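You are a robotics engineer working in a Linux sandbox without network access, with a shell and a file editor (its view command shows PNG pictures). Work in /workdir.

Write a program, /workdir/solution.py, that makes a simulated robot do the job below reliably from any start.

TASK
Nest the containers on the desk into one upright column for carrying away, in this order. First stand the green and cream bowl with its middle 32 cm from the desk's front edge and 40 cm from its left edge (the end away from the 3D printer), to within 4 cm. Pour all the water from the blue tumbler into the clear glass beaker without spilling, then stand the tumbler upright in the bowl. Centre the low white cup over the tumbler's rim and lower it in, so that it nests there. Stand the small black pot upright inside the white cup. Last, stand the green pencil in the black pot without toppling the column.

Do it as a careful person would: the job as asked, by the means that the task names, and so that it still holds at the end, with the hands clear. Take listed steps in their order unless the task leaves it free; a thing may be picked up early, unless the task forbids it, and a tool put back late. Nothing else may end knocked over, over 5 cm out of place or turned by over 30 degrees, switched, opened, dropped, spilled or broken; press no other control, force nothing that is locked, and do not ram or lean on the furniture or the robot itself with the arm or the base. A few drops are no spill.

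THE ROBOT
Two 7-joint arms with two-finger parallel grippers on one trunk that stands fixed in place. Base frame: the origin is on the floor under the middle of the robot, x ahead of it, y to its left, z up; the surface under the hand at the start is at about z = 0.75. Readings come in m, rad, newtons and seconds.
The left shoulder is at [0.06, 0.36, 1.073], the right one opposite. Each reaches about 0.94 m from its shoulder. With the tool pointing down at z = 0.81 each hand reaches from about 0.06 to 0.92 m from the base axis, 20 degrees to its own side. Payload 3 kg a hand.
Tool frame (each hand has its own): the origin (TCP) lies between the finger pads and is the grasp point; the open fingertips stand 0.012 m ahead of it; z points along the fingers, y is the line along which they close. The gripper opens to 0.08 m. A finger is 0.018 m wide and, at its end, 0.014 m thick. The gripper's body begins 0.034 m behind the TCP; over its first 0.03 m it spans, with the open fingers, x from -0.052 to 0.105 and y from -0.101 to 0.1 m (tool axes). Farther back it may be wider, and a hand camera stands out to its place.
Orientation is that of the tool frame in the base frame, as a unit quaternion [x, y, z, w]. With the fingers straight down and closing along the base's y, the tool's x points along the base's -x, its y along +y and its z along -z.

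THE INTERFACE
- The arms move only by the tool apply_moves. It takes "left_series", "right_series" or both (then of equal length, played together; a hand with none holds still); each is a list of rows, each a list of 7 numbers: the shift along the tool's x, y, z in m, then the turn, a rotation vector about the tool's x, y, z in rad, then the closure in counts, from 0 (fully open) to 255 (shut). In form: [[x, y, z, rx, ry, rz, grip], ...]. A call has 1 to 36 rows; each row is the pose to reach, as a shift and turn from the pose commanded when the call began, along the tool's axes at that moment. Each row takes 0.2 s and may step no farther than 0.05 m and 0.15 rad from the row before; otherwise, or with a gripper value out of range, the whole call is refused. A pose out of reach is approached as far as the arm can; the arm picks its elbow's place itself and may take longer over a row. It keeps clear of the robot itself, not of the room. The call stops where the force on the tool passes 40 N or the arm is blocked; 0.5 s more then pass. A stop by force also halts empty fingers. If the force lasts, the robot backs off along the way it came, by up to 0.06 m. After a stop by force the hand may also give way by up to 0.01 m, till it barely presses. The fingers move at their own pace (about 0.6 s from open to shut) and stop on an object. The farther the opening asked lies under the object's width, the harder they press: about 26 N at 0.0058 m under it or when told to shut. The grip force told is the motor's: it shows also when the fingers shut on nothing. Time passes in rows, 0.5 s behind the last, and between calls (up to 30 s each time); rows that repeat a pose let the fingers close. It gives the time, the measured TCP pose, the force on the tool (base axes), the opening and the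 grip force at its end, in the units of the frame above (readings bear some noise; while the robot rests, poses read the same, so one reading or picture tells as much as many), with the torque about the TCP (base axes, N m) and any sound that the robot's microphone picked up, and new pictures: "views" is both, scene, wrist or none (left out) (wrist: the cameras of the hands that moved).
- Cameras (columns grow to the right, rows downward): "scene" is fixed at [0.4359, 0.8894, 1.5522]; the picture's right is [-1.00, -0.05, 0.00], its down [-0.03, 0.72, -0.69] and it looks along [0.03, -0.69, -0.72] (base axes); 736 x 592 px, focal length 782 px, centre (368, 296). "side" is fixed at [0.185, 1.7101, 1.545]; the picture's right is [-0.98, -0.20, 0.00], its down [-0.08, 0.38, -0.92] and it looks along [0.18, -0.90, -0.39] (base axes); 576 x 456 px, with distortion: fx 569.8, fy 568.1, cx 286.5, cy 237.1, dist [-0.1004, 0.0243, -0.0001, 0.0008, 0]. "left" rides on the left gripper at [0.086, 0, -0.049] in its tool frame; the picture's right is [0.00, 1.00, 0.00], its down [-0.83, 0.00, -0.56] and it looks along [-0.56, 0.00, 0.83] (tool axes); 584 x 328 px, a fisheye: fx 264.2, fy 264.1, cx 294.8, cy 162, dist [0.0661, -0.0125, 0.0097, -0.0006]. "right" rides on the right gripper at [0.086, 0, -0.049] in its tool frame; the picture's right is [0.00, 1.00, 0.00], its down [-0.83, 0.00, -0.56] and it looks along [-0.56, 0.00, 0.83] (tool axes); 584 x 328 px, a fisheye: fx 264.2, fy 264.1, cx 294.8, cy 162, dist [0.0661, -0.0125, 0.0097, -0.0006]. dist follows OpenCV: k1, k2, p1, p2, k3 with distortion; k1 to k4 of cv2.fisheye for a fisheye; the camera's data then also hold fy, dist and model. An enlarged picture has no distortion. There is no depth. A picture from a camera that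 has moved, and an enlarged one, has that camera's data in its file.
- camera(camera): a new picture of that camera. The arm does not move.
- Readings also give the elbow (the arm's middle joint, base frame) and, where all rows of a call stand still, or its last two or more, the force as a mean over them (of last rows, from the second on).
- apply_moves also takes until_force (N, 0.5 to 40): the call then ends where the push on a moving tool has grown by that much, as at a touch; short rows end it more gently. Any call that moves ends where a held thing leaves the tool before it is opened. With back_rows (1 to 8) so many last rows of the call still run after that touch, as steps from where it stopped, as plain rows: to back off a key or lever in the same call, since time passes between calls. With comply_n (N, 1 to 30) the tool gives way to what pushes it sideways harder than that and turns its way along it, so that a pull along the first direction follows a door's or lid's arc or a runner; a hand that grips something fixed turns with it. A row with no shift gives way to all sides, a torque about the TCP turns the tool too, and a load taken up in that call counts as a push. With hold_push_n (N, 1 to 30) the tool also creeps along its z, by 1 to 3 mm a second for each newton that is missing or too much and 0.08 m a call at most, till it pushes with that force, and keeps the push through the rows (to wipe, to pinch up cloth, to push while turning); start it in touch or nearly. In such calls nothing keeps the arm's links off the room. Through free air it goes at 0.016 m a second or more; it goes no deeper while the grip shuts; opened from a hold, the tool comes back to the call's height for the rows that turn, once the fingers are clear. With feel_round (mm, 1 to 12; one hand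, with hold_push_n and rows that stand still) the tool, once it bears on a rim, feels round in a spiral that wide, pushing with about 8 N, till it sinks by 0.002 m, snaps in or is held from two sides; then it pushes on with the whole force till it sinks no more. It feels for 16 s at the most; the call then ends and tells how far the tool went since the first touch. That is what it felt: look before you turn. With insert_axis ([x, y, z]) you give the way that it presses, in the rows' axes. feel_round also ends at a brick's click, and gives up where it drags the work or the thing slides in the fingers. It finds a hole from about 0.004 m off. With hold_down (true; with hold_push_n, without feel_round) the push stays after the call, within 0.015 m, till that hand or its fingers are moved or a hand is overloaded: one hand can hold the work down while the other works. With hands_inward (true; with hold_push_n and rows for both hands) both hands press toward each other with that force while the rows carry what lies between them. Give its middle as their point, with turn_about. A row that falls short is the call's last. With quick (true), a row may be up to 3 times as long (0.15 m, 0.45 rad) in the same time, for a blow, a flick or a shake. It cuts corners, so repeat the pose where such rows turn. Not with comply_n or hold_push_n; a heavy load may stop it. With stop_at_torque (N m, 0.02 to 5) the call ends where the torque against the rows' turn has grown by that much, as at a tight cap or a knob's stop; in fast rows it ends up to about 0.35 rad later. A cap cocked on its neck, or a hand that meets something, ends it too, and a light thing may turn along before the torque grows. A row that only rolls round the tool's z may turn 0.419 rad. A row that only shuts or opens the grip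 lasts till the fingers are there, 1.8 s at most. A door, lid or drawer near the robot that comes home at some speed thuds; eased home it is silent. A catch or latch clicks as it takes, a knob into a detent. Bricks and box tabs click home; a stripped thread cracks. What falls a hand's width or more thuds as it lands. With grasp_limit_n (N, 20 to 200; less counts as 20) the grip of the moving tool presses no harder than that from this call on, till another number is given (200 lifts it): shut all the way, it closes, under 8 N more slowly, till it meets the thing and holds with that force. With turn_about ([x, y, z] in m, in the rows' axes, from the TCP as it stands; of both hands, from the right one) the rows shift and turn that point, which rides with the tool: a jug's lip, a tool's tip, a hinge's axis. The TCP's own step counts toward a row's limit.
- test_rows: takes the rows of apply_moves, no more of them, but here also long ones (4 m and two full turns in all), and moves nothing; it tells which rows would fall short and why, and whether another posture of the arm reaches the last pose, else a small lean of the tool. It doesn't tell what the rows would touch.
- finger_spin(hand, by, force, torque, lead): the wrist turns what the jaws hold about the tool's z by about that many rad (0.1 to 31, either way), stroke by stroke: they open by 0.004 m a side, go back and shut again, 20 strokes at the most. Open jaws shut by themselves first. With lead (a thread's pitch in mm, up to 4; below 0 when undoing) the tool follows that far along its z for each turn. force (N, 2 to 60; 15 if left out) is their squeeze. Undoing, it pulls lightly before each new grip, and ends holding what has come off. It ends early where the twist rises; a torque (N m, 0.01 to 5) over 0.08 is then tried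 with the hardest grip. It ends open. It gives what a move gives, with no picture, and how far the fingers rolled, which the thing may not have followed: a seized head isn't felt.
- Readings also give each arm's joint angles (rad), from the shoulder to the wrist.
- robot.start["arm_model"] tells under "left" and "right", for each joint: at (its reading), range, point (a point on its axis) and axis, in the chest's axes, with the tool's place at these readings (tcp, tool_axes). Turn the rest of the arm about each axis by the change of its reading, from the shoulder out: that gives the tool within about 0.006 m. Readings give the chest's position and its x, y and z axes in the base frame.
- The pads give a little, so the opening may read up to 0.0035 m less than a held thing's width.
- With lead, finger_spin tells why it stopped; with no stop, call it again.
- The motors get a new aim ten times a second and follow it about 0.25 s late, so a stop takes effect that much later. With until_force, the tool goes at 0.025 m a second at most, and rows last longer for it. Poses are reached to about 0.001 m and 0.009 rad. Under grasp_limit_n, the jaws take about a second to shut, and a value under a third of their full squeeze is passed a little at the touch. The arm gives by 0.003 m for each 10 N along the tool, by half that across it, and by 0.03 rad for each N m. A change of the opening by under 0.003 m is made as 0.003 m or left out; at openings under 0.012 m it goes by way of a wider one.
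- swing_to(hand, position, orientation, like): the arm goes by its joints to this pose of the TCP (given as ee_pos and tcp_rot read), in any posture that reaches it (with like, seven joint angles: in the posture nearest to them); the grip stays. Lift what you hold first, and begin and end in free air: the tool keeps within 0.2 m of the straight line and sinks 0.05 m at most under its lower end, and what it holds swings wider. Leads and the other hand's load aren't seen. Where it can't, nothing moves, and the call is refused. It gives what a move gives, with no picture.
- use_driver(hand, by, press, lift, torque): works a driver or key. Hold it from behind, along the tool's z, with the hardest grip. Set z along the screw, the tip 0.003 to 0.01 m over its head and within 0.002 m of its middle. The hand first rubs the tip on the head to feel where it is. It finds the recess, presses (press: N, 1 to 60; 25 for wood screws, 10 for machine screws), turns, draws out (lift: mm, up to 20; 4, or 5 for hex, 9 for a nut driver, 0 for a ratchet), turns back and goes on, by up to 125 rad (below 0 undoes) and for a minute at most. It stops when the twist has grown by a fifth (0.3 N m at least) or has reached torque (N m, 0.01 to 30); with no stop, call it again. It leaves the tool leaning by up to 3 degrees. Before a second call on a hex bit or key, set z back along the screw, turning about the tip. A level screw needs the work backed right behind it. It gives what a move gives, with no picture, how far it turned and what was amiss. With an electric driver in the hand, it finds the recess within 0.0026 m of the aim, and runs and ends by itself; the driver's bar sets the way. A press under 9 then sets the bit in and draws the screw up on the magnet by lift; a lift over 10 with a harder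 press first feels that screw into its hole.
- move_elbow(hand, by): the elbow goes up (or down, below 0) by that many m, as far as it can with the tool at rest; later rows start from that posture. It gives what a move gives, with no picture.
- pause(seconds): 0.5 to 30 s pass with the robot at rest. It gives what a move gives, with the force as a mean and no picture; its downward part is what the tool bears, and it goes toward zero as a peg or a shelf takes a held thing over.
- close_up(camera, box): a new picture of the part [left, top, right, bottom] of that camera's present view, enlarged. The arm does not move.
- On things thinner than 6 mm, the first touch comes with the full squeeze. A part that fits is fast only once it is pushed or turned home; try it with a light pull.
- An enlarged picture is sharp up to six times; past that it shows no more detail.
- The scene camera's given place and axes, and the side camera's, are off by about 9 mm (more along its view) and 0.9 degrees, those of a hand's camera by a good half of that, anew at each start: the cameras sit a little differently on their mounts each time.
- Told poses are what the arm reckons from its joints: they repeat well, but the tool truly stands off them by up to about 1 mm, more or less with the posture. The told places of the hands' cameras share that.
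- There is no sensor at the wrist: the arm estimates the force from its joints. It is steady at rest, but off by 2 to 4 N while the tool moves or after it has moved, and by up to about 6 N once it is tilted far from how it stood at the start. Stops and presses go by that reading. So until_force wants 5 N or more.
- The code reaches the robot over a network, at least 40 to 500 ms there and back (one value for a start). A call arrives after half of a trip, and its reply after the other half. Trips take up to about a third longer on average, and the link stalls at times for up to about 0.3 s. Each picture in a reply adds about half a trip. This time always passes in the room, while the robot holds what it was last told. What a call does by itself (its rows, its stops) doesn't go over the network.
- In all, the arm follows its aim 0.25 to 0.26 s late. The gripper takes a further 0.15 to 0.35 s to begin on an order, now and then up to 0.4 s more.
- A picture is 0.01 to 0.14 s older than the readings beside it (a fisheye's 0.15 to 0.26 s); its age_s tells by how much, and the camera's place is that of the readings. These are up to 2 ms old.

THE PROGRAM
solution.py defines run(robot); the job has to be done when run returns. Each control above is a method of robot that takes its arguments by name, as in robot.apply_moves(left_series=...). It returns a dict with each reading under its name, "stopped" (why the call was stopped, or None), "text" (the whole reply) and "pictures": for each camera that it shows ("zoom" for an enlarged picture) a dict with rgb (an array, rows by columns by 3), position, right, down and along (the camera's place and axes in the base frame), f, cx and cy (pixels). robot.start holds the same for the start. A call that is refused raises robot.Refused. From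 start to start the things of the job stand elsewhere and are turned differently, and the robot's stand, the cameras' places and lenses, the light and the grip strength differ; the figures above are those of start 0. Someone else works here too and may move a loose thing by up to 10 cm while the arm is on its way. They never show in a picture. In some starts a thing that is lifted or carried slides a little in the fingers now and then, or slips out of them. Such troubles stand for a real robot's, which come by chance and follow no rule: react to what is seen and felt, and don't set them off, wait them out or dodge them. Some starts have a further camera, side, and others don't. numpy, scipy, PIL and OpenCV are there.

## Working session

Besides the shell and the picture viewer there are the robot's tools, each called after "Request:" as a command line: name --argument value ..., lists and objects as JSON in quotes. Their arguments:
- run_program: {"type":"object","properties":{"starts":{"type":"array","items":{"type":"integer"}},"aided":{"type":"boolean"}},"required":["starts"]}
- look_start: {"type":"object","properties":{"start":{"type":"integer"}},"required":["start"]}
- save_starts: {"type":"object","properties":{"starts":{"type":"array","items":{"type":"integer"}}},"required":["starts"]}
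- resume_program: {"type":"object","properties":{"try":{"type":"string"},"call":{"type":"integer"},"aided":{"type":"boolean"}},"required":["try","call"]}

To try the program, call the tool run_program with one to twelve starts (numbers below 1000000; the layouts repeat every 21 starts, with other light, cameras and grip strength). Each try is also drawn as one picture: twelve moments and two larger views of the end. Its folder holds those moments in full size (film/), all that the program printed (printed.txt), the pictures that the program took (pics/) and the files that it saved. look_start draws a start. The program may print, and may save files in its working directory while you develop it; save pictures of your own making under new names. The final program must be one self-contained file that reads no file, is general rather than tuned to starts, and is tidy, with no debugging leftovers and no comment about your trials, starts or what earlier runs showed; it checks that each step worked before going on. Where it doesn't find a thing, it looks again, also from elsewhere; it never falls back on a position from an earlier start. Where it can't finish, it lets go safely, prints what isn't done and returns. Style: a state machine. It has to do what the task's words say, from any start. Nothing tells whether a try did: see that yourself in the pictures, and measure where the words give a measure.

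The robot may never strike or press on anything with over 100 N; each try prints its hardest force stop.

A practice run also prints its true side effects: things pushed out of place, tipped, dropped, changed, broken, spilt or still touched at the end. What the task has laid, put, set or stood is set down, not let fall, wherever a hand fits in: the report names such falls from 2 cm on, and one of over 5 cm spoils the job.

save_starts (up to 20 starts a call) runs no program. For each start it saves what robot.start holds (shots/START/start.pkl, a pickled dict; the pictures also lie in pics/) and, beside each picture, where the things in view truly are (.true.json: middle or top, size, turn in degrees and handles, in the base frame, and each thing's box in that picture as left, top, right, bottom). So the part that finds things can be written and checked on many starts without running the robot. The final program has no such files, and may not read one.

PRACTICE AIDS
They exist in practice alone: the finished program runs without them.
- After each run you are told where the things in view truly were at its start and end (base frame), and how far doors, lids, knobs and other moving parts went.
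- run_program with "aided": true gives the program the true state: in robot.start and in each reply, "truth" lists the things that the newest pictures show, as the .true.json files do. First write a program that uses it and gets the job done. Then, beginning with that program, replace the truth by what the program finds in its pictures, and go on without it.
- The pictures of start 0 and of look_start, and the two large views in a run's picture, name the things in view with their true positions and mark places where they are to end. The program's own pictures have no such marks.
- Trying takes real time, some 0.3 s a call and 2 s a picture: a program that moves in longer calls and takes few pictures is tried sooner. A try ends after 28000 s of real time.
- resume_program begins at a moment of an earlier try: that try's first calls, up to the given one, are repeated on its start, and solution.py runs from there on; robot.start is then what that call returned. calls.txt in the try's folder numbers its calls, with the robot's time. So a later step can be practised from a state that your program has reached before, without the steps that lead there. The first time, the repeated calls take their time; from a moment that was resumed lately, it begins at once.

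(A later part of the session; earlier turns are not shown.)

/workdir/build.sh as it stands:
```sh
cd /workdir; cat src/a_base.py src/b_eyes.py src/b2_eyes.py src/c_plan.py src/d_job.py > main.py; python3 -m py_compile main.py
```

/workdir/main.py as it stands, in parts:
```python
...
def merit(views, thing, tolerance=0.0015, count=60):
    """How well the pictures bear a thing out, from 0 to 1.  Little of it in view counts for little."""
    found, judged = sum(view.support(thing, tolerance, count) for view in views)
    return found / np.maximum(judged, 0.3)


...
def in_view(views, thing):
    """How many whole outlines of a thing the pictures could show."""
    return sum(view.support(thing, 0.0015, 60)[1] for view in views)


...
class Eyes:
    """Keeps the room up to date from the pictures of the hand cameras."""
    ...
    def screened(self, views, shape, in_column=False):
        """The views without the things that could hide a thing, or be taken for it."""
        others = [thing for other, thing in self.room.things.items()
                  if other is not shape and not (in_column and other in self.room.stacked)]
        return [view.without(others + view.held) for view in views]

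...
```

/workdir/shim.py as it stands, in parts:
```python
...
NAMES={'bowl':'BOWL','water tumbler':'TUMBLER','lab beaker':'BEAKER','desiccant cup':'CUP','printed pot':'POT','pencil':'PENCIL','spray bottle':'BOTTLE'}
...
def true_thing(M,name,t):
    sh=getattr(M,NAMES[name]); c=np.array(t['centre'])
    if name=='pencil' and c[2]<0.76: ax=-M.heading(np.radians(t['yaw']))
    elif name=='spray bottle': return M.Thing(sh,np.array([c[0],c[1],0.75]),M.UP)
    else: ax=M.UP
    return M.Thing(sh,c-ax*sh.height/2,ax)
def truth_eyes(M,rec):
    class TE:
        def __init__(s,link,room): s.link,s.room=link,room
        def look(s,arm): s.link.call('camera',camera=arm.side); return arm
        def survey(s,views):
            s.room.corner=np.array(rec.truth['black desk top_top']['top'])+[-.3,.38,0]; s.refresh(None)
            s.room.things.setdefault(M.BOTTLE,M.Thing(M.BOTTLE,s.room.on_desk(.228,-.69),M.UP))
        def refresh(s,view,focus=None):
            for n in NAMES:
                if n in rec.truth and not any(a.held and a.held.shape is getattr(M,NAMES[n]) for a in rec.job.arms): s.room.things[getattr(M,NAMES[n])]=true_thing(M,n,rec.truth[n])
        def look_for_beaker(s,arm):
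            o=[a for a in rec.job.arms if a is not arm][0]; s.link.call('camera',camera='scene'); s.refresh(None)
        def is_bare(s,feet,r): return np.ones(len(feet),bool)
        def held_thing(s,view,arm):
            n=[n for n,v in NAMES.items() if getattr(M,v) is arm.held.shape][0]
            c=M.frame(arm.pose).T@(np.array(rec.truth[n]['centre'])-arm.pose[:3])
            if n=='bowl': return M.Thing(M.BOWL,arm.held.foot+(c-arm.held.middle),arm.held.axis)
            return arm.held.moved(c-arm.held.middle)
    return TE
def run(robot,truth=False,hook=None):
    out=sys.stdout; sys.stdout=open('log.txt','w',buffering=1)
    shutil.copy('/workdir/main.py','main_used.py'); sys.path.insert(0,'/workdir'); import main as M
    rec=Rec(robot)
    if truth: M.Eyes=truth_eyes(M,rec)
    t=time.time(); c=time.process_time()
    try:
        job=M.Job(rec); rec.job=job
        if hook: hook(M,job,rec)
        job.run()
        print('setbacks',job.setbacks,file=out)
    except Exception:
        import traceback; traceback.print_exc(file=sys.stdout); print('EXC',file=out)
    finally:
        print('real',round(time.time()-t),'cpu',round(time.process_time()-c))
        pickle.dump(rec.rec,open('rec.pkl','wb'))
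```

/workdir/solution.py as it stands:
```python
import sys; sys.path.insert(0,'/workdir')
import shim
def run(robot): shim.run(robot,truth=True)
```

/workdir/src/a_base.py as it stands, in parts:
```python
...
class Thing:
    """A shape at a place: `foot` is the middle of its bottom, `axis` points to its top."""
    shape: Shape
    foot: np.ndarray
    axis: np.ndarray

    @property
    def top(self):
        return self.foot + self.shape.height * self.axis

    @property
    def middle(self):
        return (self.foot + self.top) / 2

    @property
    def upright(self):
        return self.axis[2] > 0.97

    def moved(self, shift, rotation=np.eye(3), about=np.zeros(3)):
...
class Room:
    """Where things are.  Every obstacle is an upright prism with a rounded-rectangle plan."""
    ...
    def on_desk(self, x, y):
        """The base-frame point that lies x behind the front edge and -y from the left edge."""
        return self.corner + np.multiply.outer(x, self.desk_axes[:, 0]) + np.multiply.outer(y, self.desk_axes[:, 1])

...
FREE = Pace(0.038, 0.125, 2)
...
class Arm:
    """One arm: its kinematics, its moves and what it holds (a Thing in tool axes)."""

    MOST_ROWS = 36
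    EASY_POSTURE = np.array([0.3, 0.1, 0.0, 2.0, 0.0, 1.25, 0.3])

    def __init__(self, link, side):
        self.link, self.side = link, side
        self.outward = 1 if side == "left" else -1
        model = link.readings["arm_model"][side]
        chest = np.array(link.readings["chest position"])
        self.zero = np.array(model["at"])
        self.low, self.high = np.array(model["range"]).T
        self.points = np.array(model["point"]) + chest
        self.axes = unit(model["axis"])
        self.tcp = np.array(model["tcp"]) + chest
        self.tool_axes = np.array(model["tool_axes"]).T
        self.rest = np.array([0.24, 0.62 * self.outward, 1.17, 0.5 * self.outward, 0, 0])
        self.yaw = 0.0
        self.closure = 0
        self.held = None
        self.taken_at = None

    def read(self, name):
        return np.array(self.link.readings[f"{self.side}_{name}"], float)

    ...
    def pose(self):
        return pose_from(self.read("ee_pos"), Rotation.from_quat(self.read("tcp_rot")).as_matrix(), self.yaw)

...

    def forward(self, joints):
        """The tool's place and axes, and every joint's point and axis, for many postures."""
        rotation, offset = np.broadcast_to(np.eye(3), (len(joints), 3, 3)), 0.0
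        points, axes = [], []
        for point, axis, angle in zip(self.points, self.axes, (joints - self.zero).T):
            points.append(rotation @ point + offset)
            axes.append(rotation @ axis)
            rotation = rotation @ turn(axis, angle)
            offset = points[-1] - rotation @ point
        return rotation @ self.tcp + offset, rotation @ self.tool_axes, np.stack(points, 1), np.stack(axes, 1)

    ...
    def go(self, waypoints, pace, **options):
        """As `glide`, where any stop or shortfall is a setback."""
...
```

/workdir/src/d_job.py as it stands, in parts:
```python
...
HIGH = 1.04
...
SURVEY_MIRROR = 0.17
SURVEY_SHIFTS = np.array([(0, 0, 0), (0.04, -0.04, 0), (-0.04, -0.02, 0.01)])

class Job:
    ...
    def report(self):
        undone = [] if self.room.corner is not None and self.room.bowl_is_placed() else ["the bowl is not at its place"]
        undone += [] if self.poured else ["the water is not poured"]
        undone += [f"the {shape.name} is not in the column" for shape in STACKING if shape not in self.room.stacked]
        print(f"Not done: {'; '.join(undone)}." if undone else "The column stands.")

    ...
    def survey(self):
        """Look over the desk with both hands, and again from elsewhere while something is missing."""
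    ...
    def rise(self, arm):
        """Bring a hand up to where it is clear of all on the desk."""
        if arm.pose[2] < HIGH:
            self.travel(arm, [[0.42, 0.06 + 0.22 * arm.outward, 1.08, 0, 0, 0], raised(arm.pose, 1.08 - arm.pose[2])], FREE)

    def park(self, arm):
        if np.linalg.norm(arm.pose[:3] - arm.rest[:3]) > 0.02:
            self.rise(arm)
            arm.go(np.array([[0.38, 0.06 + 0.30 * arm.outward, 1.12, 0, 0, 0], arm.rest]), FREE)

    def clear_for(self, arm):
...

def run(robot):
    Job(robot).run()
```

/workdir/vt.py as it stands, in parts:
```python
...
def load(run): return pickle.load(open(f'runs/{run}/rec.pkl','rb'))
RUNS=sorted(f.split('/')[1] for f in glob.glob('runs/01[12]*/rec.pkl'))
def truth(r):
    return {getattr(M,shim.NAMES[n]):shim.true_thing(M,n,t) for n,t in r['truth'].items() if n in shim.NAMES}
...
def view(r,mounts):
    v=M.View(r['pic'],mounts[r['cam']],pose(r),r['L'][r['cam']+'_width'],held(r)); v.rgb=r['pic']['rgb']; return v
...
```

```bash
cd /workdir && python3 - <<'E'
def sub(path,old,new):
    s=open(path).read(); assert s.count(old)==1,(path,old,s.count(old)); open(path,'w').write(s.replace(old,new))
A,D='/workdir/src/a_base.py','/workdir/src/d_job.py'
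sub(A,"        self.yaw = 0.0\n","        self.gate = np.array([0.33, 0.12 + 0.24 * self.outward, 1.17, 0, 0, 0])\n        self.yaw = 0.0\n")
sub(A,'''    def forward(self, joints):''','''    @property
    def parked(self):
        return np.linalg.norm(self.pose[:3] - self.rest[:3]) < 0.02

    def forward(self, joints):''')
sub(A,'''"""One arm: its kinematics, its moves and what it holds (a Thing in tool axes)."""''','''"""One arm: its kinematics, its moves and what it holds (a Thing in tool axes).
    It waits at `rest`, beside the robot; the way from there to the desk leads through `gate`."""''')
sub(D,'''        """Bring a hand up to where it is clear of all on the desk."""
        if arm.pose[2] < HIGH:
''','''        """Bring a hand to the free air over the desk."""
        if arm.parked:
            arm.go(arm.gate, FREE)
        elif arm.pose[2] < HIGH:
''')
sub(D,'''        if np.linalg.norm(arm.pose[:3] - arm.rest[:3]) > 0.02:
            self.rise(arm)
            arm.go(np.array([[0.38, 0.06 + 0.30 * arm.outward, 1.12, 0, 0, 0], arm.rest]), FREE)
''','''        if not arm.parked:
            self.rise(arm)
            arm.go(np.array([arm.gate, arm.rest]), FREE)
''')
sub(D,"[(0, 0, 0), (0.04, -0.04, 0), (-0.04, -0.02, 0.01)]","[(0, 0, 0), (0.04, -0.04, 0), (-0.04, -0.03, 0.01)]")
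sub(D,"[[0.42, 0.06 + 0.22 * arm.outward, 1.08, 0, 0, 0],","[[0.42, 0.09 + 0.19 * arm.outward, 1.08, 0, 0, 0],")
s=open('shim.py').read()
a=s.index("def truth_eyes"); b=s.index("def run(robot")
s=s[:a]+'''def report(M,rec,job,tag):
    o=[]
    for n,v in NAMES.items():
        sh=getattr(M,v); t=job.room.things.get(sh)
        if t is None: o.append(sh.name[:3]+' -')
        elif n in rec.truth: o.append(f"{sh.name[:3]} {((t.middle-true_thing(M,n,rec.truth[n]).middle)*1000).round().astype(int).tolist()}".replace(', ',','))
        else: o.append(f"{sh.name[:3]}@{t.middle.round(3).tolist()}".replace(', ',','))
    print('      eyes',tag,' '.join(o))
def spy(M,rec,job):
    def wrap(obj,name,after):
        f=getattr(obj,name)
        def g(*a,**k):
            r=f(*a,**k); after(r,*a); return r
        setattr(obj,name,g)
    E=job.eyes
    def sv(r,v):
        report(M,rec,job,'survey')
        print('      corner',job.room.corner, (job.room.corner-np.array(rec.truth['black desk top_top']['top'])-[-.3,.38,0]).round(4) if 'black desk top_top' in rec.truth else '', 'stacked',[s.name for s in job.room.stacked])
    def rf(r,v,focus=None):
        x=''
        if focus and focus in job.room.things:
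            sc=E.screened([v],focus,focus in job.room.stacked); t=job.room.things[focus]; x=f"{focus.name} m={M.merit(sc,t):.2f} iv={M.in_view(sc,t):.2f}"+(f" level={E.level}" if focus is M.TUMBLER else '')
        report(M,rec,job,'pic%d '%(len(rec.rec)-1)+x+' |')
    wrap(E,'survey',sv); wrap(E,'refresh',rf)
    wrap(E,'slide',lambda r,v: print('      slide',round(r*1000,1)))
    wrap(E,'seek_in_column',lambda r,v,s,k=None: print('      in column?',s.name,r))
'''+s[b:]
s=s.replace("    if truth: M.Eyes=truth_eyes(M,rec)\n","").replace("        if hook:","        spy(M,rec,job)\n        if hook:").replace("def run(robot,truth=False,hook=None)","def run(robot,hook=None)")
s=s.replace("        print('setbacks',job.setbacks,file=out)","        print('setbacks',job.setbacks,'stacked',len(job.room.stacked),file=out)")
open('shim.py','w').write(s)
open('solution.py','w').write("import sys; sys.path.insert(0,'/workdir')\nimport shim\ndef run(robot): shim.run(robot)\n")
E
sh build.sh; cat > t8.py <<'E'
from vt import *
import time,sys
for run in (sys.argv[1:] or RUNS):
    rec=load(run); n=sum(1 for r in rec[:8] if ('survey' in r['stack'])); T=truth(rec[n-1]); room=M.Room(); E=M.Eyes(None,room)
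    vs=[view(r,E.mounts) for r in rec[:n]]; t=time.time()
    E.survey(vs)
    c=np.array(rec[n-1]['truth']['black desk top_top']['top'])+[-.3,.38,0]
    out=f"{run[4:]} desk {np.round((room.corner-c)[:2]*1000,0)} {np.degrees(np.arcsin(room.desk_axes[1,0])):.1f} "
    for sh in (M.BOWL,M.TUMBLER,M.CUP,M.BOTTLE,M.PENCIL,M.POT,M.BEAKER):
        f=room.things.get(sh)
        if not f: out+=sh.name[:3]+' MISSING '; continue
        tr=T.get(sh) or M.Thing(sh,room.on_desk(.228,-.69),M.UP)
        out+=f"{sh.name[:3]} {np.linalg.norm(f.middle-tr.middle)*1000:.1f}({M.merit(E.screened(vs,sh),f):.2f}) "
    print(out,f"t {time.time()-t:.1f}",room.stacked,flush=True)
E
python3 t8.py
```

```text
start0 desk [ 1. -1.] 0.0 bow 1.0(0.98) tum 2.2(0.97) cup 0.9(1.00) spr 1.1(0.90) pen 0.6(1.00) pot 1.6(0.88) bea 2.1(0.87)  t 14.4 []
start1 desk [-1.  1.] 0.0 bow 1.7(0.98) tum 0.6(0.99) cup 1.1(1.00) spr 0.7(0.90) pen 1.3(1.00) pot 0.7(0.84) bea 2.2(0.79)  t 15.2 []
start2 desk [3. 2.] -0.5 bow 1.0(1.00) tum 1.5(0.99) cup 0.8(1.00) spr 1.3(0.91) pen 0.5(1.00) pot 2.1(0.88) bea 2.6(0.77)  t 12.8 []
start4 desk [-1.  1.] 0.0 bow 0.8(0.99) tum 2.3(0.98) cup 0.6(0.84) spr 2.3(0.90) pen 0.6(1.00) pot 1.0(0.89) bea 2.3(0.69)  t 14.3 []
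start10 desk [-1. -1.] 0.0 bow 1.0(0.99) tum 1.0(0.97) cup 0.5(1.00) spr 1.5(0.92) pen 1.1(1.00) pot 0.4(0.94) bea 1.9(0.87)  t 14.8 []
start11 desk [3. 2.] -0.5 bow 0.5(1.00) tum 0.9(0.99) cup 1.1(0.95) spr 0.5(0.93) pen 0.8(1.00) pot 1.8(0.89) bea 3.1(0.82)  t 13.6 []
start3 desk [-5. -4.] 0.5 bow 1.6(0.99) tum 2.7(0.93) cup 1.0(1.00) spr 1.7(0.90) pen 0.5(1.00) pot 2.2(0.96) bea 0.7(0.82)  t 14.7 []
start5 desk [-1.  1.] 0.0 bow 0.6(1.00) tum 0.7(1.00) cup 0.6(1.00) spr 1.6(0.91) pen 2.5(1.00) pot 1.3(0.90) bea 2.3(0.67)  t 13.4 []
start6 desk [-1.  1.] 0.0 bow 1.7(1.00) tum 1.0(0.97) cup 1.0(1.00) spr 0.7(0.91) pen 1.4(1.00) pot 1.1(0.86) bea 0.9(0.73)  t 14.6 []
start7 desk [ 1. -1.] 0.0 bow 0.6(1.00) tum 1.4(0.99) cup 0.7(1.00) spr 2.3(0.91) pen 0.5(1.00) pot 2.4(0.92) bea 1.5(0.79)  t 14.4 []
start8 desk [-1. -1.] 0.0 bow 1.2(1.00) tum 0.6(0.98) cup 0.6(1.00) spr 0.8(0.91) pen 0.7(1.00) pot 0.4(0.87) bea 1.3(0.83)  t 14.6 []
start9 desk [ 1. -1.] 0.0 bow 1.0(1.00) tum 0.6(0.99) cup 1.0(0.99) spr 1.8(0.91) pen 0.8(1.00) pot 1.9(0.89) bea 1.9(0.86)  t 14.5 []
```

Request:
run_program --starts '[12,13,14,15]' --aided true

```text
start 12: the program ran to its end; ended at 304 s after 143 calls; force stops 0; side effects: none; picture: runs/013_start12/film.png
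truly, at the start (base frame, m): bowl middle [0.767, -0.096, 0.783], turned 172.0 degrees; black desk top top [0.65, 0.12, 0.75], turned -90.0 degrees; water tumbler middle [0.427, 0.171, 0.798], turned 91.0 degrees; lab beaker middle [0.61, 0.292, 0.797], turned -82.0 degrees; bowl top [0.767, -0.096, 0.754], turned 172.0 degrees; desiccant cup middle [0.582, 0.05, 0.773], turned 174.0 degrees; printed pot middle [0.504, -0.056, 0.779], turned 159.0 degrees; silica cup top [0.582, 0.05, 0.754], turned 174.0 degrees; pencil middle [0.577, -0.124, 0.754], turned -108.0 degrees; tool stand top [0.504, -0.056, 0.754], turned 159.0 degrees; print head lead middle [0.616, -0.309, 1.046]; filament middle [0.606, -0.474, 1.144]; print head middle [0.588, -0.378, 0.925], slid to 0.0 (shut 0.0, open 0.17); printer gantry middle [0.639, -0.408, 0.941], slid to -0.0 (shut 0.0, open 0.2); spray button middle [0.578, -0.19, 0.858], slid to -0.0 (shut 0.0, open 0.004); gantry lead middle [0.761, -0.269, 0.896]
truly, at the end (base frame, m): bowl middle [0.672, 0.098, 0.783], turned 173.0 degrees; black desk top top [0.65, 0.12, 0.75], turned -90.0 degrees; water tumbler middle [0.67, 0.098, 0.802], turned 90.0 degrees; lab beaker middle [0.61, 0.292, 0.797], turned -82.0 degrees; bowl top [0.672, 0.098, 0.754], turned 173.0 degrees; desiccant cup middle [0.67, 0.098, 0.826], turned -167.0 degrees; printed pot middle [0.669, 0.099, 0.836], turned 160.0 degrees; silica cup top [0.67, 0.097, 0.807], turned -167.0 degrees; pencil middle [0.666, 0.113, 0.869], turned -91.0 degrees; tool stand top [0.669, 0.099, 0.811], turned 160.0 degrees; filament middle [0.606, -0.474, 1.144]; home key middle [0.471, -0.627, 0.803], slid to -0.0 (shut 0.0, open 0.002); file key middle [0.471, -0.659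, 0.803], slid to -0.0 (shut 0.0, open 0.002); print key middle [0.489, -0.627, 0.811], slid to -0.0 (shut 0.0, open 0.002); preheat key middle [0.489, -0.659, 0.811], slid to -0.0 (shut 0.0, open 0.002)
truly, parts that move: print head slides from 0 (shut) to 170 (open) mm: 0 at the start, 0 to 0 on the way, 0 at the end; printer gantry slides from 0 (shut) to 200 (open) mm: -0 at the start, -0 to -0 on the way, -0 at the end; spray button slides from 0 (shut) to 4 (open) mm: -0 at the start, -0 to -0 on the way, -0 at the end; home key slides from 0 (shut) to 2 (open) mm: -0 at the start, -0 to -0 on the way, -0 at the end; file key slides from 0 (shut) to 2 (open) mm: -0 at the start, -0 to -0 on the way, -0 at the end; print key slides from 0 (shut) to 2 (open) mm: -0 at the start, -0 to -0 on the way, -0 at the end; preheat key slides from 0 (shut) to 2 (open) mm: -0 at the start, -0 to -0 on the way, -0 at the end; gantry end stop slides from 0 (shut) to 2 (open) mm: -0 at the start, -0 to -0 on the way, -0 at the end
setbacks 0 stacked 5

start 13: the program ran to its end; ended at 289 s after 129 calls; force stops 0; side effects: none; picture: runs/013_start13/film.png
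truly, at the start (base frame, m): bowl middle [0.72, -0.149, 0.783], turned -153.0 degrees; black desk top top [0.6, 0.07, 0.75], turned -90.0 degrees; water tumbler middle [0.394, 0.137, 0.798], turned 66.0 degrees; lab beaker middle [0.65, 0.272, 0.797], turned -133.0 degrees; bowl top [0.72, -0.149, 0.754], turned -153.0 degrees; desiccant cup middle [0.375, -0.244, 0.773], turned 45.0 degrees; printed pot middle [0.46, -0.177, 0.779], turned -13.0 degrees; silica cup top [0.375, -0.244, 0.754], turned 45.0 degrees; pencil middle [0.527, -0.174, 0.754], turned -108.0 degrees; tool stand top [0.46, -0.177, 0.754], turned -13.0 degrees; print head lead middle [0.566, -0.359, 1.046]; spray button middle [0.528, -0.24, 0.858], slid to -0.0 (shut 0.0, open 0.004); filament middle [0.556, -0.524, 1.144]; gantry end stop middle [0.613, -0.324, 0.886], slid to -0.0 (shut 0.0, open 0.002); print head middle [0.538, -0.428, 0.925], slid to 0.0 (shut 0.0, open 0.17); printer gantry middle [0.589, -0.458, 0.941], slid to -0.0 (shut 0.0, open 0.2)
truly, at the end (base frame, m): bowl middle [0.621, 0.053, 0.783], turned -150.0 degrees; black desk top top [0.6, 0.07, 0.75], turned -90.0 degrees; water tumbler middle [0.621, 0.054, 0.802], turned 66.0 degrees; lab beaker middle [0.65, 0.272, 0.797], turned -133.0 degrees; bowl top [0.621, 0.053, 0.754], turned -150.0 degrees; desiccant cup middle [0.621, 0.054, 0.825], turned 40.0 degrees; printed pot middle [0.621, 0.053, 0.835], turned -13.0 degrees; silica cup top [0.621, 0.054, 0.806], turned 40.0 degrees; pencil middle [0.616, 0.042, 0.869], turned 74.0 degrees; tool stand top [0.621, 0.053, 0.81], turned -13.0 degrees; filament middle [0.556, -0.524, 1.144]; home key middle [0.421, -0.677, 0.803], slid to -0.0 (shut 0.0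, open 0.002); print key middle [0.439, -0.677, 0.811], slid to -0.0 (shut 0.0, open 0.002); taped box flap middle [0.473, 0.787, 0.878], turned to 238.0 degrees (shut 0.0, open 255.0); file key middle [0.421, -0.709, 0.803], slid to -0.0 (shut 0.0, open 0.002); preheat key middle [0.439, -0.709, 0.811], slid to -0.0 (shut 0.0, open 0.002)
truly, parts that move: spray button slides from 0 (shut) to 4 (open) mm: -0 at the start, -0 to -0 on the way, -0 at the end; gantry end stop slides from 0 (shut) to 2 (open) mm: -0 at the start, -0 to -0 on the way, -0 at the end; print head slides from 0 (shut) to 170 (open) mm: 0 at the start, 0 to 0 on the way, 0 at the end; printer gantry slides from 0 (shut) to 200 (open) mm: -0 at the start, -0 to -0 on the way, -0 at the end; home key slides from 0 (shut) to 2 (open) mm: -0 at the start, -0 to -0 on the way, -0 at the end; print key slides from 0 (shut) to 2 (open) mm: -0 at the start, -0 to -0 on the way, -0 at the end; file key slides from 0 (shut) to 2 (open) mm: -0 at the start, -0 to -0 on the way, -0 at the end; preheat key slides from 0 (shut) to 2 (open) mm: -0 at the start, -0 to -0 on the way, -0 at the end
setbacks 0 stacked 5

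start 14: the program ran to its end; ended at 322 s after 136 calls; force stops 0; side effects: none; picture: runs/013_start14/film.png
truly, at the start (base frame, m): bowl middle [0.813, -0.104, 0.783], turned -173.0 degrees; black desk top top [0.7, 0.02, 0.75], turned -90.0 degrees; water tumbler middle [0.425, -0.05, 0.798], turned 86.0 degrees; lab beaker middle [0.76, 0.334, 0.797], turned 152.0 degrees; bowl top [0.813, -0.104, 0.754], turned -173.0 degrees; desiccant cup middle [0.727, -0.29, 0.773], turned -105.0 degrees; printed pot middle [0.493, -0.292, 0.779], turned -5.0 degrees; silica cup top [0.727, -0.29, 0.754], turned -105.0 degrees; pencil middle [0.627, -0.224, 0.754], turned -108.0 degrees; tool stand top [0.493, -0.292, 0.754], turned -5.0 degrees; print head lead middle [0.666, -0.409, 1.046]; head end stop middle [0.655, -0.431, 0.942], slid to -0.0 (shut 0.0, open 0.002); filament middle [0.656, -0.574, 1.144]; print head middle [0.638, -0.478, 0.925], slid to 0.0 (shut 0.0, open 0.17); spray button middle [0.628, -0.29, 0.858], slid to -0.0 (shut 0.0, open 0.004); gantry end stop middle [0.713, -0.374, 0.886], slid to -0.0 (shut 0.0, open 0.002)
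truly, at the end (base frame, m): bowl middle [0.717, 0.002, 0.783], turned -172.0 degrees; black desk top top [0.7, 0.02, 0.75], turned -90.0 degrees; water tumbler middle [0.716, 0.001, 0.802], turned 41.0 degrees; lab beaker middle [0.76, 0.334, 0.797], turned 152.0 degrees; bowl top [0.717, 0.002, 0.754], turned -172.0 degrees; desiccant cup middle [0.716, 0.002, 0.825], turned -62.0 degrees; printed pot middle [0.717, 0.0, 0.836], turned -4.0 degrees; silica cup top [0.716, 0.002, 0.807], turned -62.0 degrees; pencil middle [0.716, -0.012, 0.873], turned 92.0 degrees; tool stand top [0.717, 0.0, 0.811], turned -4.0 degrees; filament middle [0.656, -0.574, 1.144]
truly, parts that move: head end stop slides from 0 (shut) to 2 (open) mm: -0 at the start, -0 to -0 on the way, -0 at the end; print head slides from 0 (shut) to 170 (open) mm: 0 at the start, 0 to 0 on the way, 0 at the end; spray button slides from 0 (shut) to 4 (open) mm: -0 at the start, -0 to -0 on the way, -0 at the end; gantry end stop slides from 0 (shut) to 2 (open) mm: -0 at the start, -0 to -0 on the way, -0 at the end; right box flap turns from 0 (shut) to 255 (open) degrees: 246 at the start, 246 to 246 on the way, 246 at the end; printer power switch turns from -12 (shut) to 12 (open) degrees: -12 at the start, -12 to -12 on the way, -12 at the end
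setbacks 0 stacked 5

start 15: the program ran to its end; ended at 398 s after 167 calls; force stops 0; side effects: none; picture: runs/013_start15/film.png
truly, at the start (base frame, m): bowl middle [0.699, 0.053, 0.783], turned -108.0 degrees; black desk top top [0.6, 0.12, 0.75], turned -90.0 degrees; water tumbler middle [0.393, 0.178, 0.798], turned -81.0 degrees; lab beaker middle [0.654, 0.39, 0.797], turned 10.0 degrees; bowl top [0.699, 0.053, 0.754], turned -108.0 degrees; desiccant cup middle [0.511, 0.15, 0.773], turned -54.0 degrees; printed pot middle [0.434, -0.118, 0.779], turned 180.0 degrees; silica cup top [0.511, 0.15, 0.754], turned -54.0 degrees; pencil middle [0.527, -0.124, 0.754], turned -108.0 degrees; tool stand top [0.434, -0.118, 0.754], turned 180.0 degrees; print head lead middle [0.566, -0.309, 1.046]; parts bin middle [0.894, -0.334, 1.252], turned -90.0 degrees; parts bin middle [0.913, -0.062, 1.262], turned -90.0 degrees; gantry lead middle [0.711, -0.269, 0.896]; head end stop middle [0.555, -0.332, 0.942], slid to -0.0 (shut 0.0, open 0.002); gantry end stop middle [0.613, -0.274, 0.886], slid to -0.0 (shut 0.0, open 0.002)
truly, at the end (base frame, m): bowl middle [0.627, 0.098, 0.783], turned -114.0 degrees; black desk top top [0.6, 0.12, 0.75], turned -90.0 degrees; water tumbler middle [0.628, 0.098, 0.802], turned -85.0 degrees; lab beaker middle [0.654, 0.39, 0.797], turned 10.0 degrees; bowl top [0.627, 0.098, 0.754], turned -114.0 degrees; desiccant cup middle [0.629, 0.097, 0.825], turned -60.0 degrees; printed pot middle [0.627, 0.099, 0.835], turned -179.0 degrees; silica cup top [0.629, 0.097, 0.806], turned -60.0 degrees; pencil middle [0.62, 0.111, 0.868], turned -50.0 degrees; tool stand top [0.627, 0.099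, 0.81], turned -179.0 degrees; filament middle [0.556, -0.474, 1.144]; home key middle [0.421, -0.627, 0.803], slid to -0.0 (shut 0.0, open 0.002); print key middle [0.439, -0.627, 0.811], slid to -0.0 (shut 0.0, open 0.002); file key middle [0.421, -0.659, 0.803], slid to -0.0 (shut 0.0, open 0.002); preheat key middle [0.439, -0.659, 0.811], slid to -0.0 (shut 0.0, open 0.002); taped box flap middle [0.473, 0.837, 0.878], turned to 238.0 degrees (shut 0.0, open 255.0)
truly, parts that move: head end stop slides from 0 (shut) to 2 (open) mm: -0 at the start, -0 to -0 on the way, -0 at the end; gantry end stop slides from 0 (shut) to 2 (open) mm: -0 at the start, -0 to -0 on the way, -0 at the end; home key slides from 0 (shut) to 2 (open) mm: -0 at the start, -0 to -0 on the way, -0 at the end; print key slides from 0 (shut) to 2 (open) mm: -0 at the start, -0 to -0 on the way, -0 at the end; file key slides from 0 (shut) to 2 (open) mm: -0 at the start, -0 to -0 on the way, -0 at the end; preheat key slides from 0 (shut) to 2 (open) mm: -0 at the start, -0 to -0 on the way, -0 at the end; taped box flap turns from 0 (shut) to 255 (open) degrees: 238 at the start, 238 to 238 on the way, 238 at the end; spray button slides from 0 (shut) to 4 (open) mm: -0 at the start, -0 to -0 on the way, -0 at the end
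setbacks 1 stacked 5
```

```bash
cd /workdir; cat > lg.sh <<'E'
grep -v '^    #' $1/log.txt | grep -v 'force on the tool changed' | sed 's/      eyes //' | cut -c1-190
E
sh lg.sh runs/013_start15
```

```text
SURVEY
survey bow [-1,-1,-1] tum [0,0,-1] bea [3,-1,0] cup [0,0,-1] pot [0,1,0] pen [-1,0,0] spr [-1,-1,0]
      corner [0.3014 0.5024 0.75  ] [0.0014 0.0024 0.    ] stacked []
PLACE_BOWL
pic8 bowl m=1.00 iv=0.93 | bow [0,0,-1] tum [0,0,-1] bea [3,-1,0] cup [0,0,-1] pot [0,1,0] pen [-1,0,0] spr [-1,-1,0]
pic9 bowl m=0.90 iv=0.87 | bow [0,0,-1] tum [0,0,-1] bea [3,-1,0] cup [0,0,-1] pot [0,1,0] pen [-1,0,0] spr [-1,-1,0]
pic10 bowl m=0.68 iv=0.52 | bow [0,-1,-1] tum [0,0,-1] bea [3,-1,0] cup [0,0,-1] pot [0,1,0] pen [-1,0,0] spr [-1,-1,0]
      ** MOVED bowl [0.699, 0.053, 0.783] -> [0.693, 0.052, 0.783] tilt 0
      slide 0.0
pic12  | bow - tum [0,0,-1] bea [3,-1,0] cup [0,0,-1] pot [0,1,0] pen [-1,0,0] spr [-1,-1,0]
pic13 bowl m=1.00 iv=0.88 | bow [0,0,-1] tum [0,0,-1] bea [3,-1,0] cup [0,0,-1] pot [0,1,0] pen [-1,0,0] spr [-1,-1,0]
POUR
pic14 tumbler m=1.00 iv=1.00 level=0.044730631609836036 | bow [0,0,-1] tum [0,0,-1] bea [3,-1,0] cup [0,0,-1] pot [0,1,0] pen [-1,0,0] spr [-1,-1,0]
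pic15 tumbler m=1.00 iv=0.97 level=0.04660654145675558 | bow [0,0,-1] tum [0,0,-1] bea [3,-1,0] cup [0,0,-1] pot [0,1,0] pen [-1,0,0] spr [-1,-1,0]
pic16 tumbler m=1.00 iv=0.59 level=0.04810021926703267 | bow [0,0,-1] tum [0,0,-1] bea [3,-1,0] cup [0,0,-1] pot [0,1,0] pen [-1,0,0] spr [-1,-1,0]
      slide 0.2
      slide 21.7
  setback: the tumbler slid in the fingers
RECOVER
SURVEY
      in column? tumbler False
survey bow [-1,0,-1] tum [1,1,-1] bea [2,-1,0] cup [0,0,-1] pot [0,1,0] pen [-1,0,0] spr [-1,-1,0]
      corner [0.3014 0.5024 0.75  ] [0.0014 0.0024 0.    ] stacked ['bowl']
POUR
pic27 tumbler m=0.95 iv=1.00 level=0.04586877849849136 | bow [-1,0,-1] tum [0,1,-1] bea [2,-1,0] cup [0,0,-1] pot [0,1,0] pen [-1,0,0] spr [-1,-1,0]
pic28 tumbler m=1.00 iv=0.97 level=0.04733305889631245 | bow [-1,0,-1] tum [0,0,-1] bea [2,-1,0] cup [0,0,-1] pot [0,1,0] pen [-1,0,0] spr [-1,-1,0]
pic29 tumbler m=1.00 iv=0.59 level=0.0479381071800028 | bow [-1,0,-1] tum [0,1,-1] bea [2,-1,0] cup [0,0,-1] pot [0,1,0] pen [-1,0,0] spr [-1,-1,0]
      slide -0.1
      slide 0.4
pic31 beaker m=0.73 iv=0.68 | bow [-1,0,-1] tum - bea [3,0,0] cup [0,0,-1] pot [0,1,0] pen [-1,0,0] spr [-1,-1,0]
pic32 beaker m=0.95 iv=0.71 | bow [-1,0,-1] tum - bea [3,0,0] cup [0,0,-1] pot [0,1,0] pen [-1,0,0] spr [-1,-1,0]
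STAND_TUMBLER
pic34 bowl m=1.00 iv=0.52 | bow [0,0,-1] tum - bea [3,0,0] cup [0,0,-1] pot [0,1,0] pen [-1,0,0] spr [-1,-1,0]
pic35 bowl m=1.00 iv=0.95 | bow [0,0,-1] tum - bea [3,0,0] cup [0,0,-1] pot [0,1,0] pen [-1,0,0] spr [-1,-1,0]
      in column? tumbler True
NEST_CUP
pic36 cup m=1.00 iv=0.85 | bow [0,0,-1] tum [0,0,-1] bea [3,0,0] cup [0,0,-1] pot [0,1,0] pen [-1,0,0] spr [-1,-1,0]
pic37 cup m=1.00 iv=0.77 | bow [0,0,-1] tum [0,0,-1] bea [3,0,0] cup [0,0,-1] pot [0,1,0] pen [-1,0,0] spr [-1,-1,0]
pic38 cup m=0.91 iv=0.62 | bow [0,0,-1] tum [0,0,-1] bea [3,0,0] cup [-1,0,-1] pot [0,1,0] pen [-1,0,0] spr [-1,-1,0]
      slide 1.0
pic40 bowl m=1.00 iv=0.77 | bow [0,0,-1] tum [0,0,-1] bea [3,0,0] cup - pot [0,1,0] pen [-1,0,0] spr [-1,-1,0]
      ** MOVED desiccant cup [0.63, 0.098, 0.842] -> [0.628, 0.097, 0.827] tilt 2
pic41 bowl m=1.00 iv=0.90 | bow [-1,1,-1] tum [-1,1,-1] bea [3,0,0] cup - pot [0,1,0] pen [-1,0,0] spr [-1,-1,0]
      in column? cup True
STAND_POT
pic42 pot m=0.66 iv=1.00 | bow [-1,1,-1] tum [-1,1,-1] bea [3,0,0] cup [-1,2,-1] pot [0,-1,0] pen [-1,0,0] spr [-1,-1,0]
pic43 pot m=0.92 iv=0.94 | bow [-1,1,-1] tum [-1,1,-1] bea [3,0,0] cup [-1,2,-1] pot [-2,-1,0] pen [-1,0,0] spr [-1,-1,0]
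pic44 pot m=0.95 iv=0.74 | bow [-1,1,-1] tum [-1,1,-1] bea [3,0,0] cup [-1,2,-1] pot [0,-1,0] pen [-1,0,0] spr [-1,-1,0]
      slide 1.0
pic46 bowl m=1.00 iv=0.83 | bow [0,0,-1] tum [-1,1,-1] bea [3,0,0] cup [-1,2,-1] pot - pen [-1,0,0] spr [-1,-1,0]
pic47 bowl m=1.00 iv=1.00 | bow [0,0,-1] tum [-1,1,-1] bea [3,0,0] cup [-1,2,0] pot - pen [-1,0,0] spr [-1,-1,0]
      in column? pot True
STAND_PENCIL
pic48 pencil m=1.00 iv=0.92 | bow [0,0,-1] tum [-1,1,-1] bea [3,0,0] cup [-1,2,0] pot [0,0,0] pen [1,0,0] spr [-1,-1,0]
pic49 pencil m=0.94 iv=0.90 | bow [0,0,-1] tum [-1,1,-1] bea [3,0,0] cup [-1,2,0] pot [0,0,0] pen [1,0,0] spr [-1,-1,0]
pic50 pencil m=0.96 iv=0.85 | bow [0,0,-1] tum [-1,1,-1] bea [3,0,0] cup [-1,2,0] pot [0,0,0] pen [1,1,0] spr [-1,-1,0]
      slide 0.0
pic52 bowl m=0.00 iv=0.00 | bow [0,0,-1] tum [-1,1,-1] bea [3,0,0] cup [-1,2,0] pot [0,0,0] pen - spr [-1,-1,0]
      ** MOVED pencil [0.629, 0.102, 0.873] -> [0.62, 0.111, 0.868] tilt 81
pic53 bowl m=0.96 iv=0.43 | bow [-1,2,-1] tum [-1,3,-1] bea [3,0,0] cup [-2,4,1] pot [0,2,1] pen - spr [-1,-1,0]
      in column? pencil True
INSPECT
pic54 bowl m=0.99 iv=1.00 | bow [0,0,-1] tum [-1,1,-1] bea [3,0,0] cup [-2,2,1] pot [0,0,1] pen [3,-19,4] spr [-1,-1,0]
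      in column? tumbler True
      in column? cup True
      in column? pot True
      in column? pencil True
The column stands.
real 550 cpu 38
```

View /workdir/runs/013_start15/film.png

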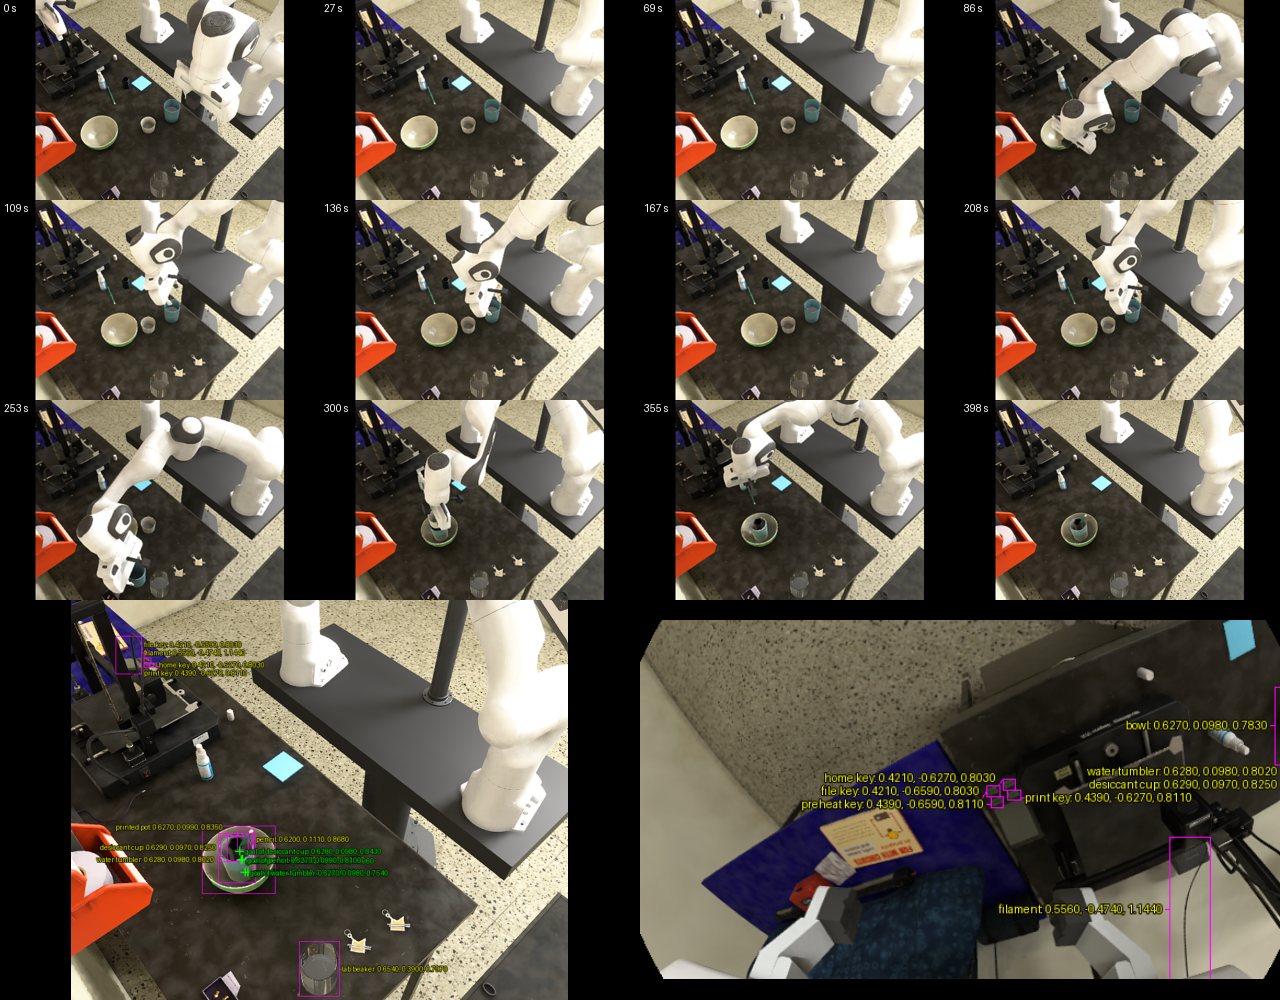

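```bash
cd /workdir && awk '/^POUR/,/^SURVEY/' runs/013_start15/log.txt | head -n 32 | sed 's/ q=\[[^]]*\]//' | grep -v eyes | cut -c1-170; ls runs/013_start15/film; python3 - <<'E'
import cv2
im=cv2.imread('runs/013_start15/film.png'); cv2.imwrite('v/m.png',cv2.resize(im[800:900,80:470],None,fx=4,fy=4,interpolation=cv2.INTER_CUBIC))
E
```

```text
POUR
    #40 t=108.9 travel<approach<take l n=15 p=[0.394, 0.178, 0.931] w=0.0794 ypr=[15.0, -1.0, 13.0]
    #42 t=111.4 approach<take<pour l n=6 p=[0.394, 0.176, 0.869] w=0.0794 ypr=[-60.0, -30.0, -0.0]
    #44 t=113.2 take<pour l n=3 p=[0.394, 0.177, 0.863] w=0.0794 ypr=[-60.0, -30.0, 0.0]
    #45 t=115.7 take<pour l n=7 p=[0.394, 0.177, 0.83] w=0.0794 ypr=[-60.0, -30.0, 0.0]
    #47 t=118.0 set_opening<take<pour l n=3 p=[0.394, 0.177, 0.831] w=0.0697 ypr=[-60.0, -30.0, 0.0]
    #48 t=119.7 take<pour l n=5 p=[0.395, 0.177, 0.851] w=0.0697 ypr=[-60.0, -30.0, 0.0] heldErr=[-0.0, -0.0, -0.0] tilt=0
      slide 0.2
    #50 t=127.4 travel<pour l n=30 p=[0.702, 0.308, 0.854] w=0.0699 ypr=[-60.0, -30.0, 0.0] heldErr=[-10.0, -1.0, 18.0] tilt=0
      slide 21.7
  setback: the tumbler slid in the fingers
RECOVER
    #52 t=129.5 let_go<recover l n=0 p=[0.702, 0.308, 0.854] w=0.0699 ypr=[-60.0, -30.0, -0.0] heldErr=[-10.0, -1.0, 18.0] tilt=0
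    #53 t=136.1 let_go<recover l n=27 p=[0.394, 0.178, 0.852] w=0.0699 ypr=[-60.0, -30.0, -0.0] heldErr=[-11.0, -0.0, 18.0] tilt=1
    #54 t=137.2 let_go<recover l n=6 p=[0.394, 0.178, 0.852] w=0.0699 ypr=[-60.0, -30.0, 0.0] heldErr=[-10.0, -0.0, 18.0] tilt=1
      !! stopped in row 2 (left hand): the force on the tool changed by as much as was asked; the commanded pose now lies on the row's line, as far along as the tool got
    #55 t=139.0 set_opening<release<let_go l n=3 p=[0.395, 0.179, 0.852] w=0.0799 ypr=[-60.0, -30.0, 0.0]
    #56 t=140.9 release<let_go<recover l n=6 p=[0.394, 0.178, 0.881] w=0.0799 ypr=[-60.0, -30.0, 0.0]
    #57 t=142.8 release<let_go<recover l n=6 p=[0.396, 0.179, 0.937] w=0.0799 ypr=[-60.0, -30.0, 0.0]
SURVEY
POUR
    #77 t=195.7 park<clear_for<approach r n=22 p=[0.382, -0.085, 1.154] w=0.0799 ypr=[175.0, -14.0, 0.0]
    #78 t=200.8 park<clear_for<approach r n=22 p=[0.24, -0.62, 1.169] w=0.0799 ypr=[40.0, -3.0, 0.0]
    #79 t=205.2 travel<approach<take l n=17 p=[0.398, 0.18, 0.93] w=0.0799 ypr=[28.0, -0.0, 0.0]
    #81 t=207.5 approach<take<pour l n=6 p=[0.393, 0.178, 0.869] w=0.0799 ypr=[-59.0, -30.0, -0.0]
    #83 t=209.2 take<pour l n=3 p=[0.394, 0.178, 0.863] w=0.0799 ypr=[-60.0, -30.0, 0.0]
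    #84 t=211.6 take<pour l n=7 p=[0.394, 0.178, 0.832] w=0.0799 ypr=[-60.0, -30.0, 0.0]
00_0s.png
01_27s.png
02_69s.png
03_86s.png
04_109s.png
05_136s.png
06_167s.png
07_208s.png
08_253s.png
09_300s.png
10_355s.png
11_398s.png
```

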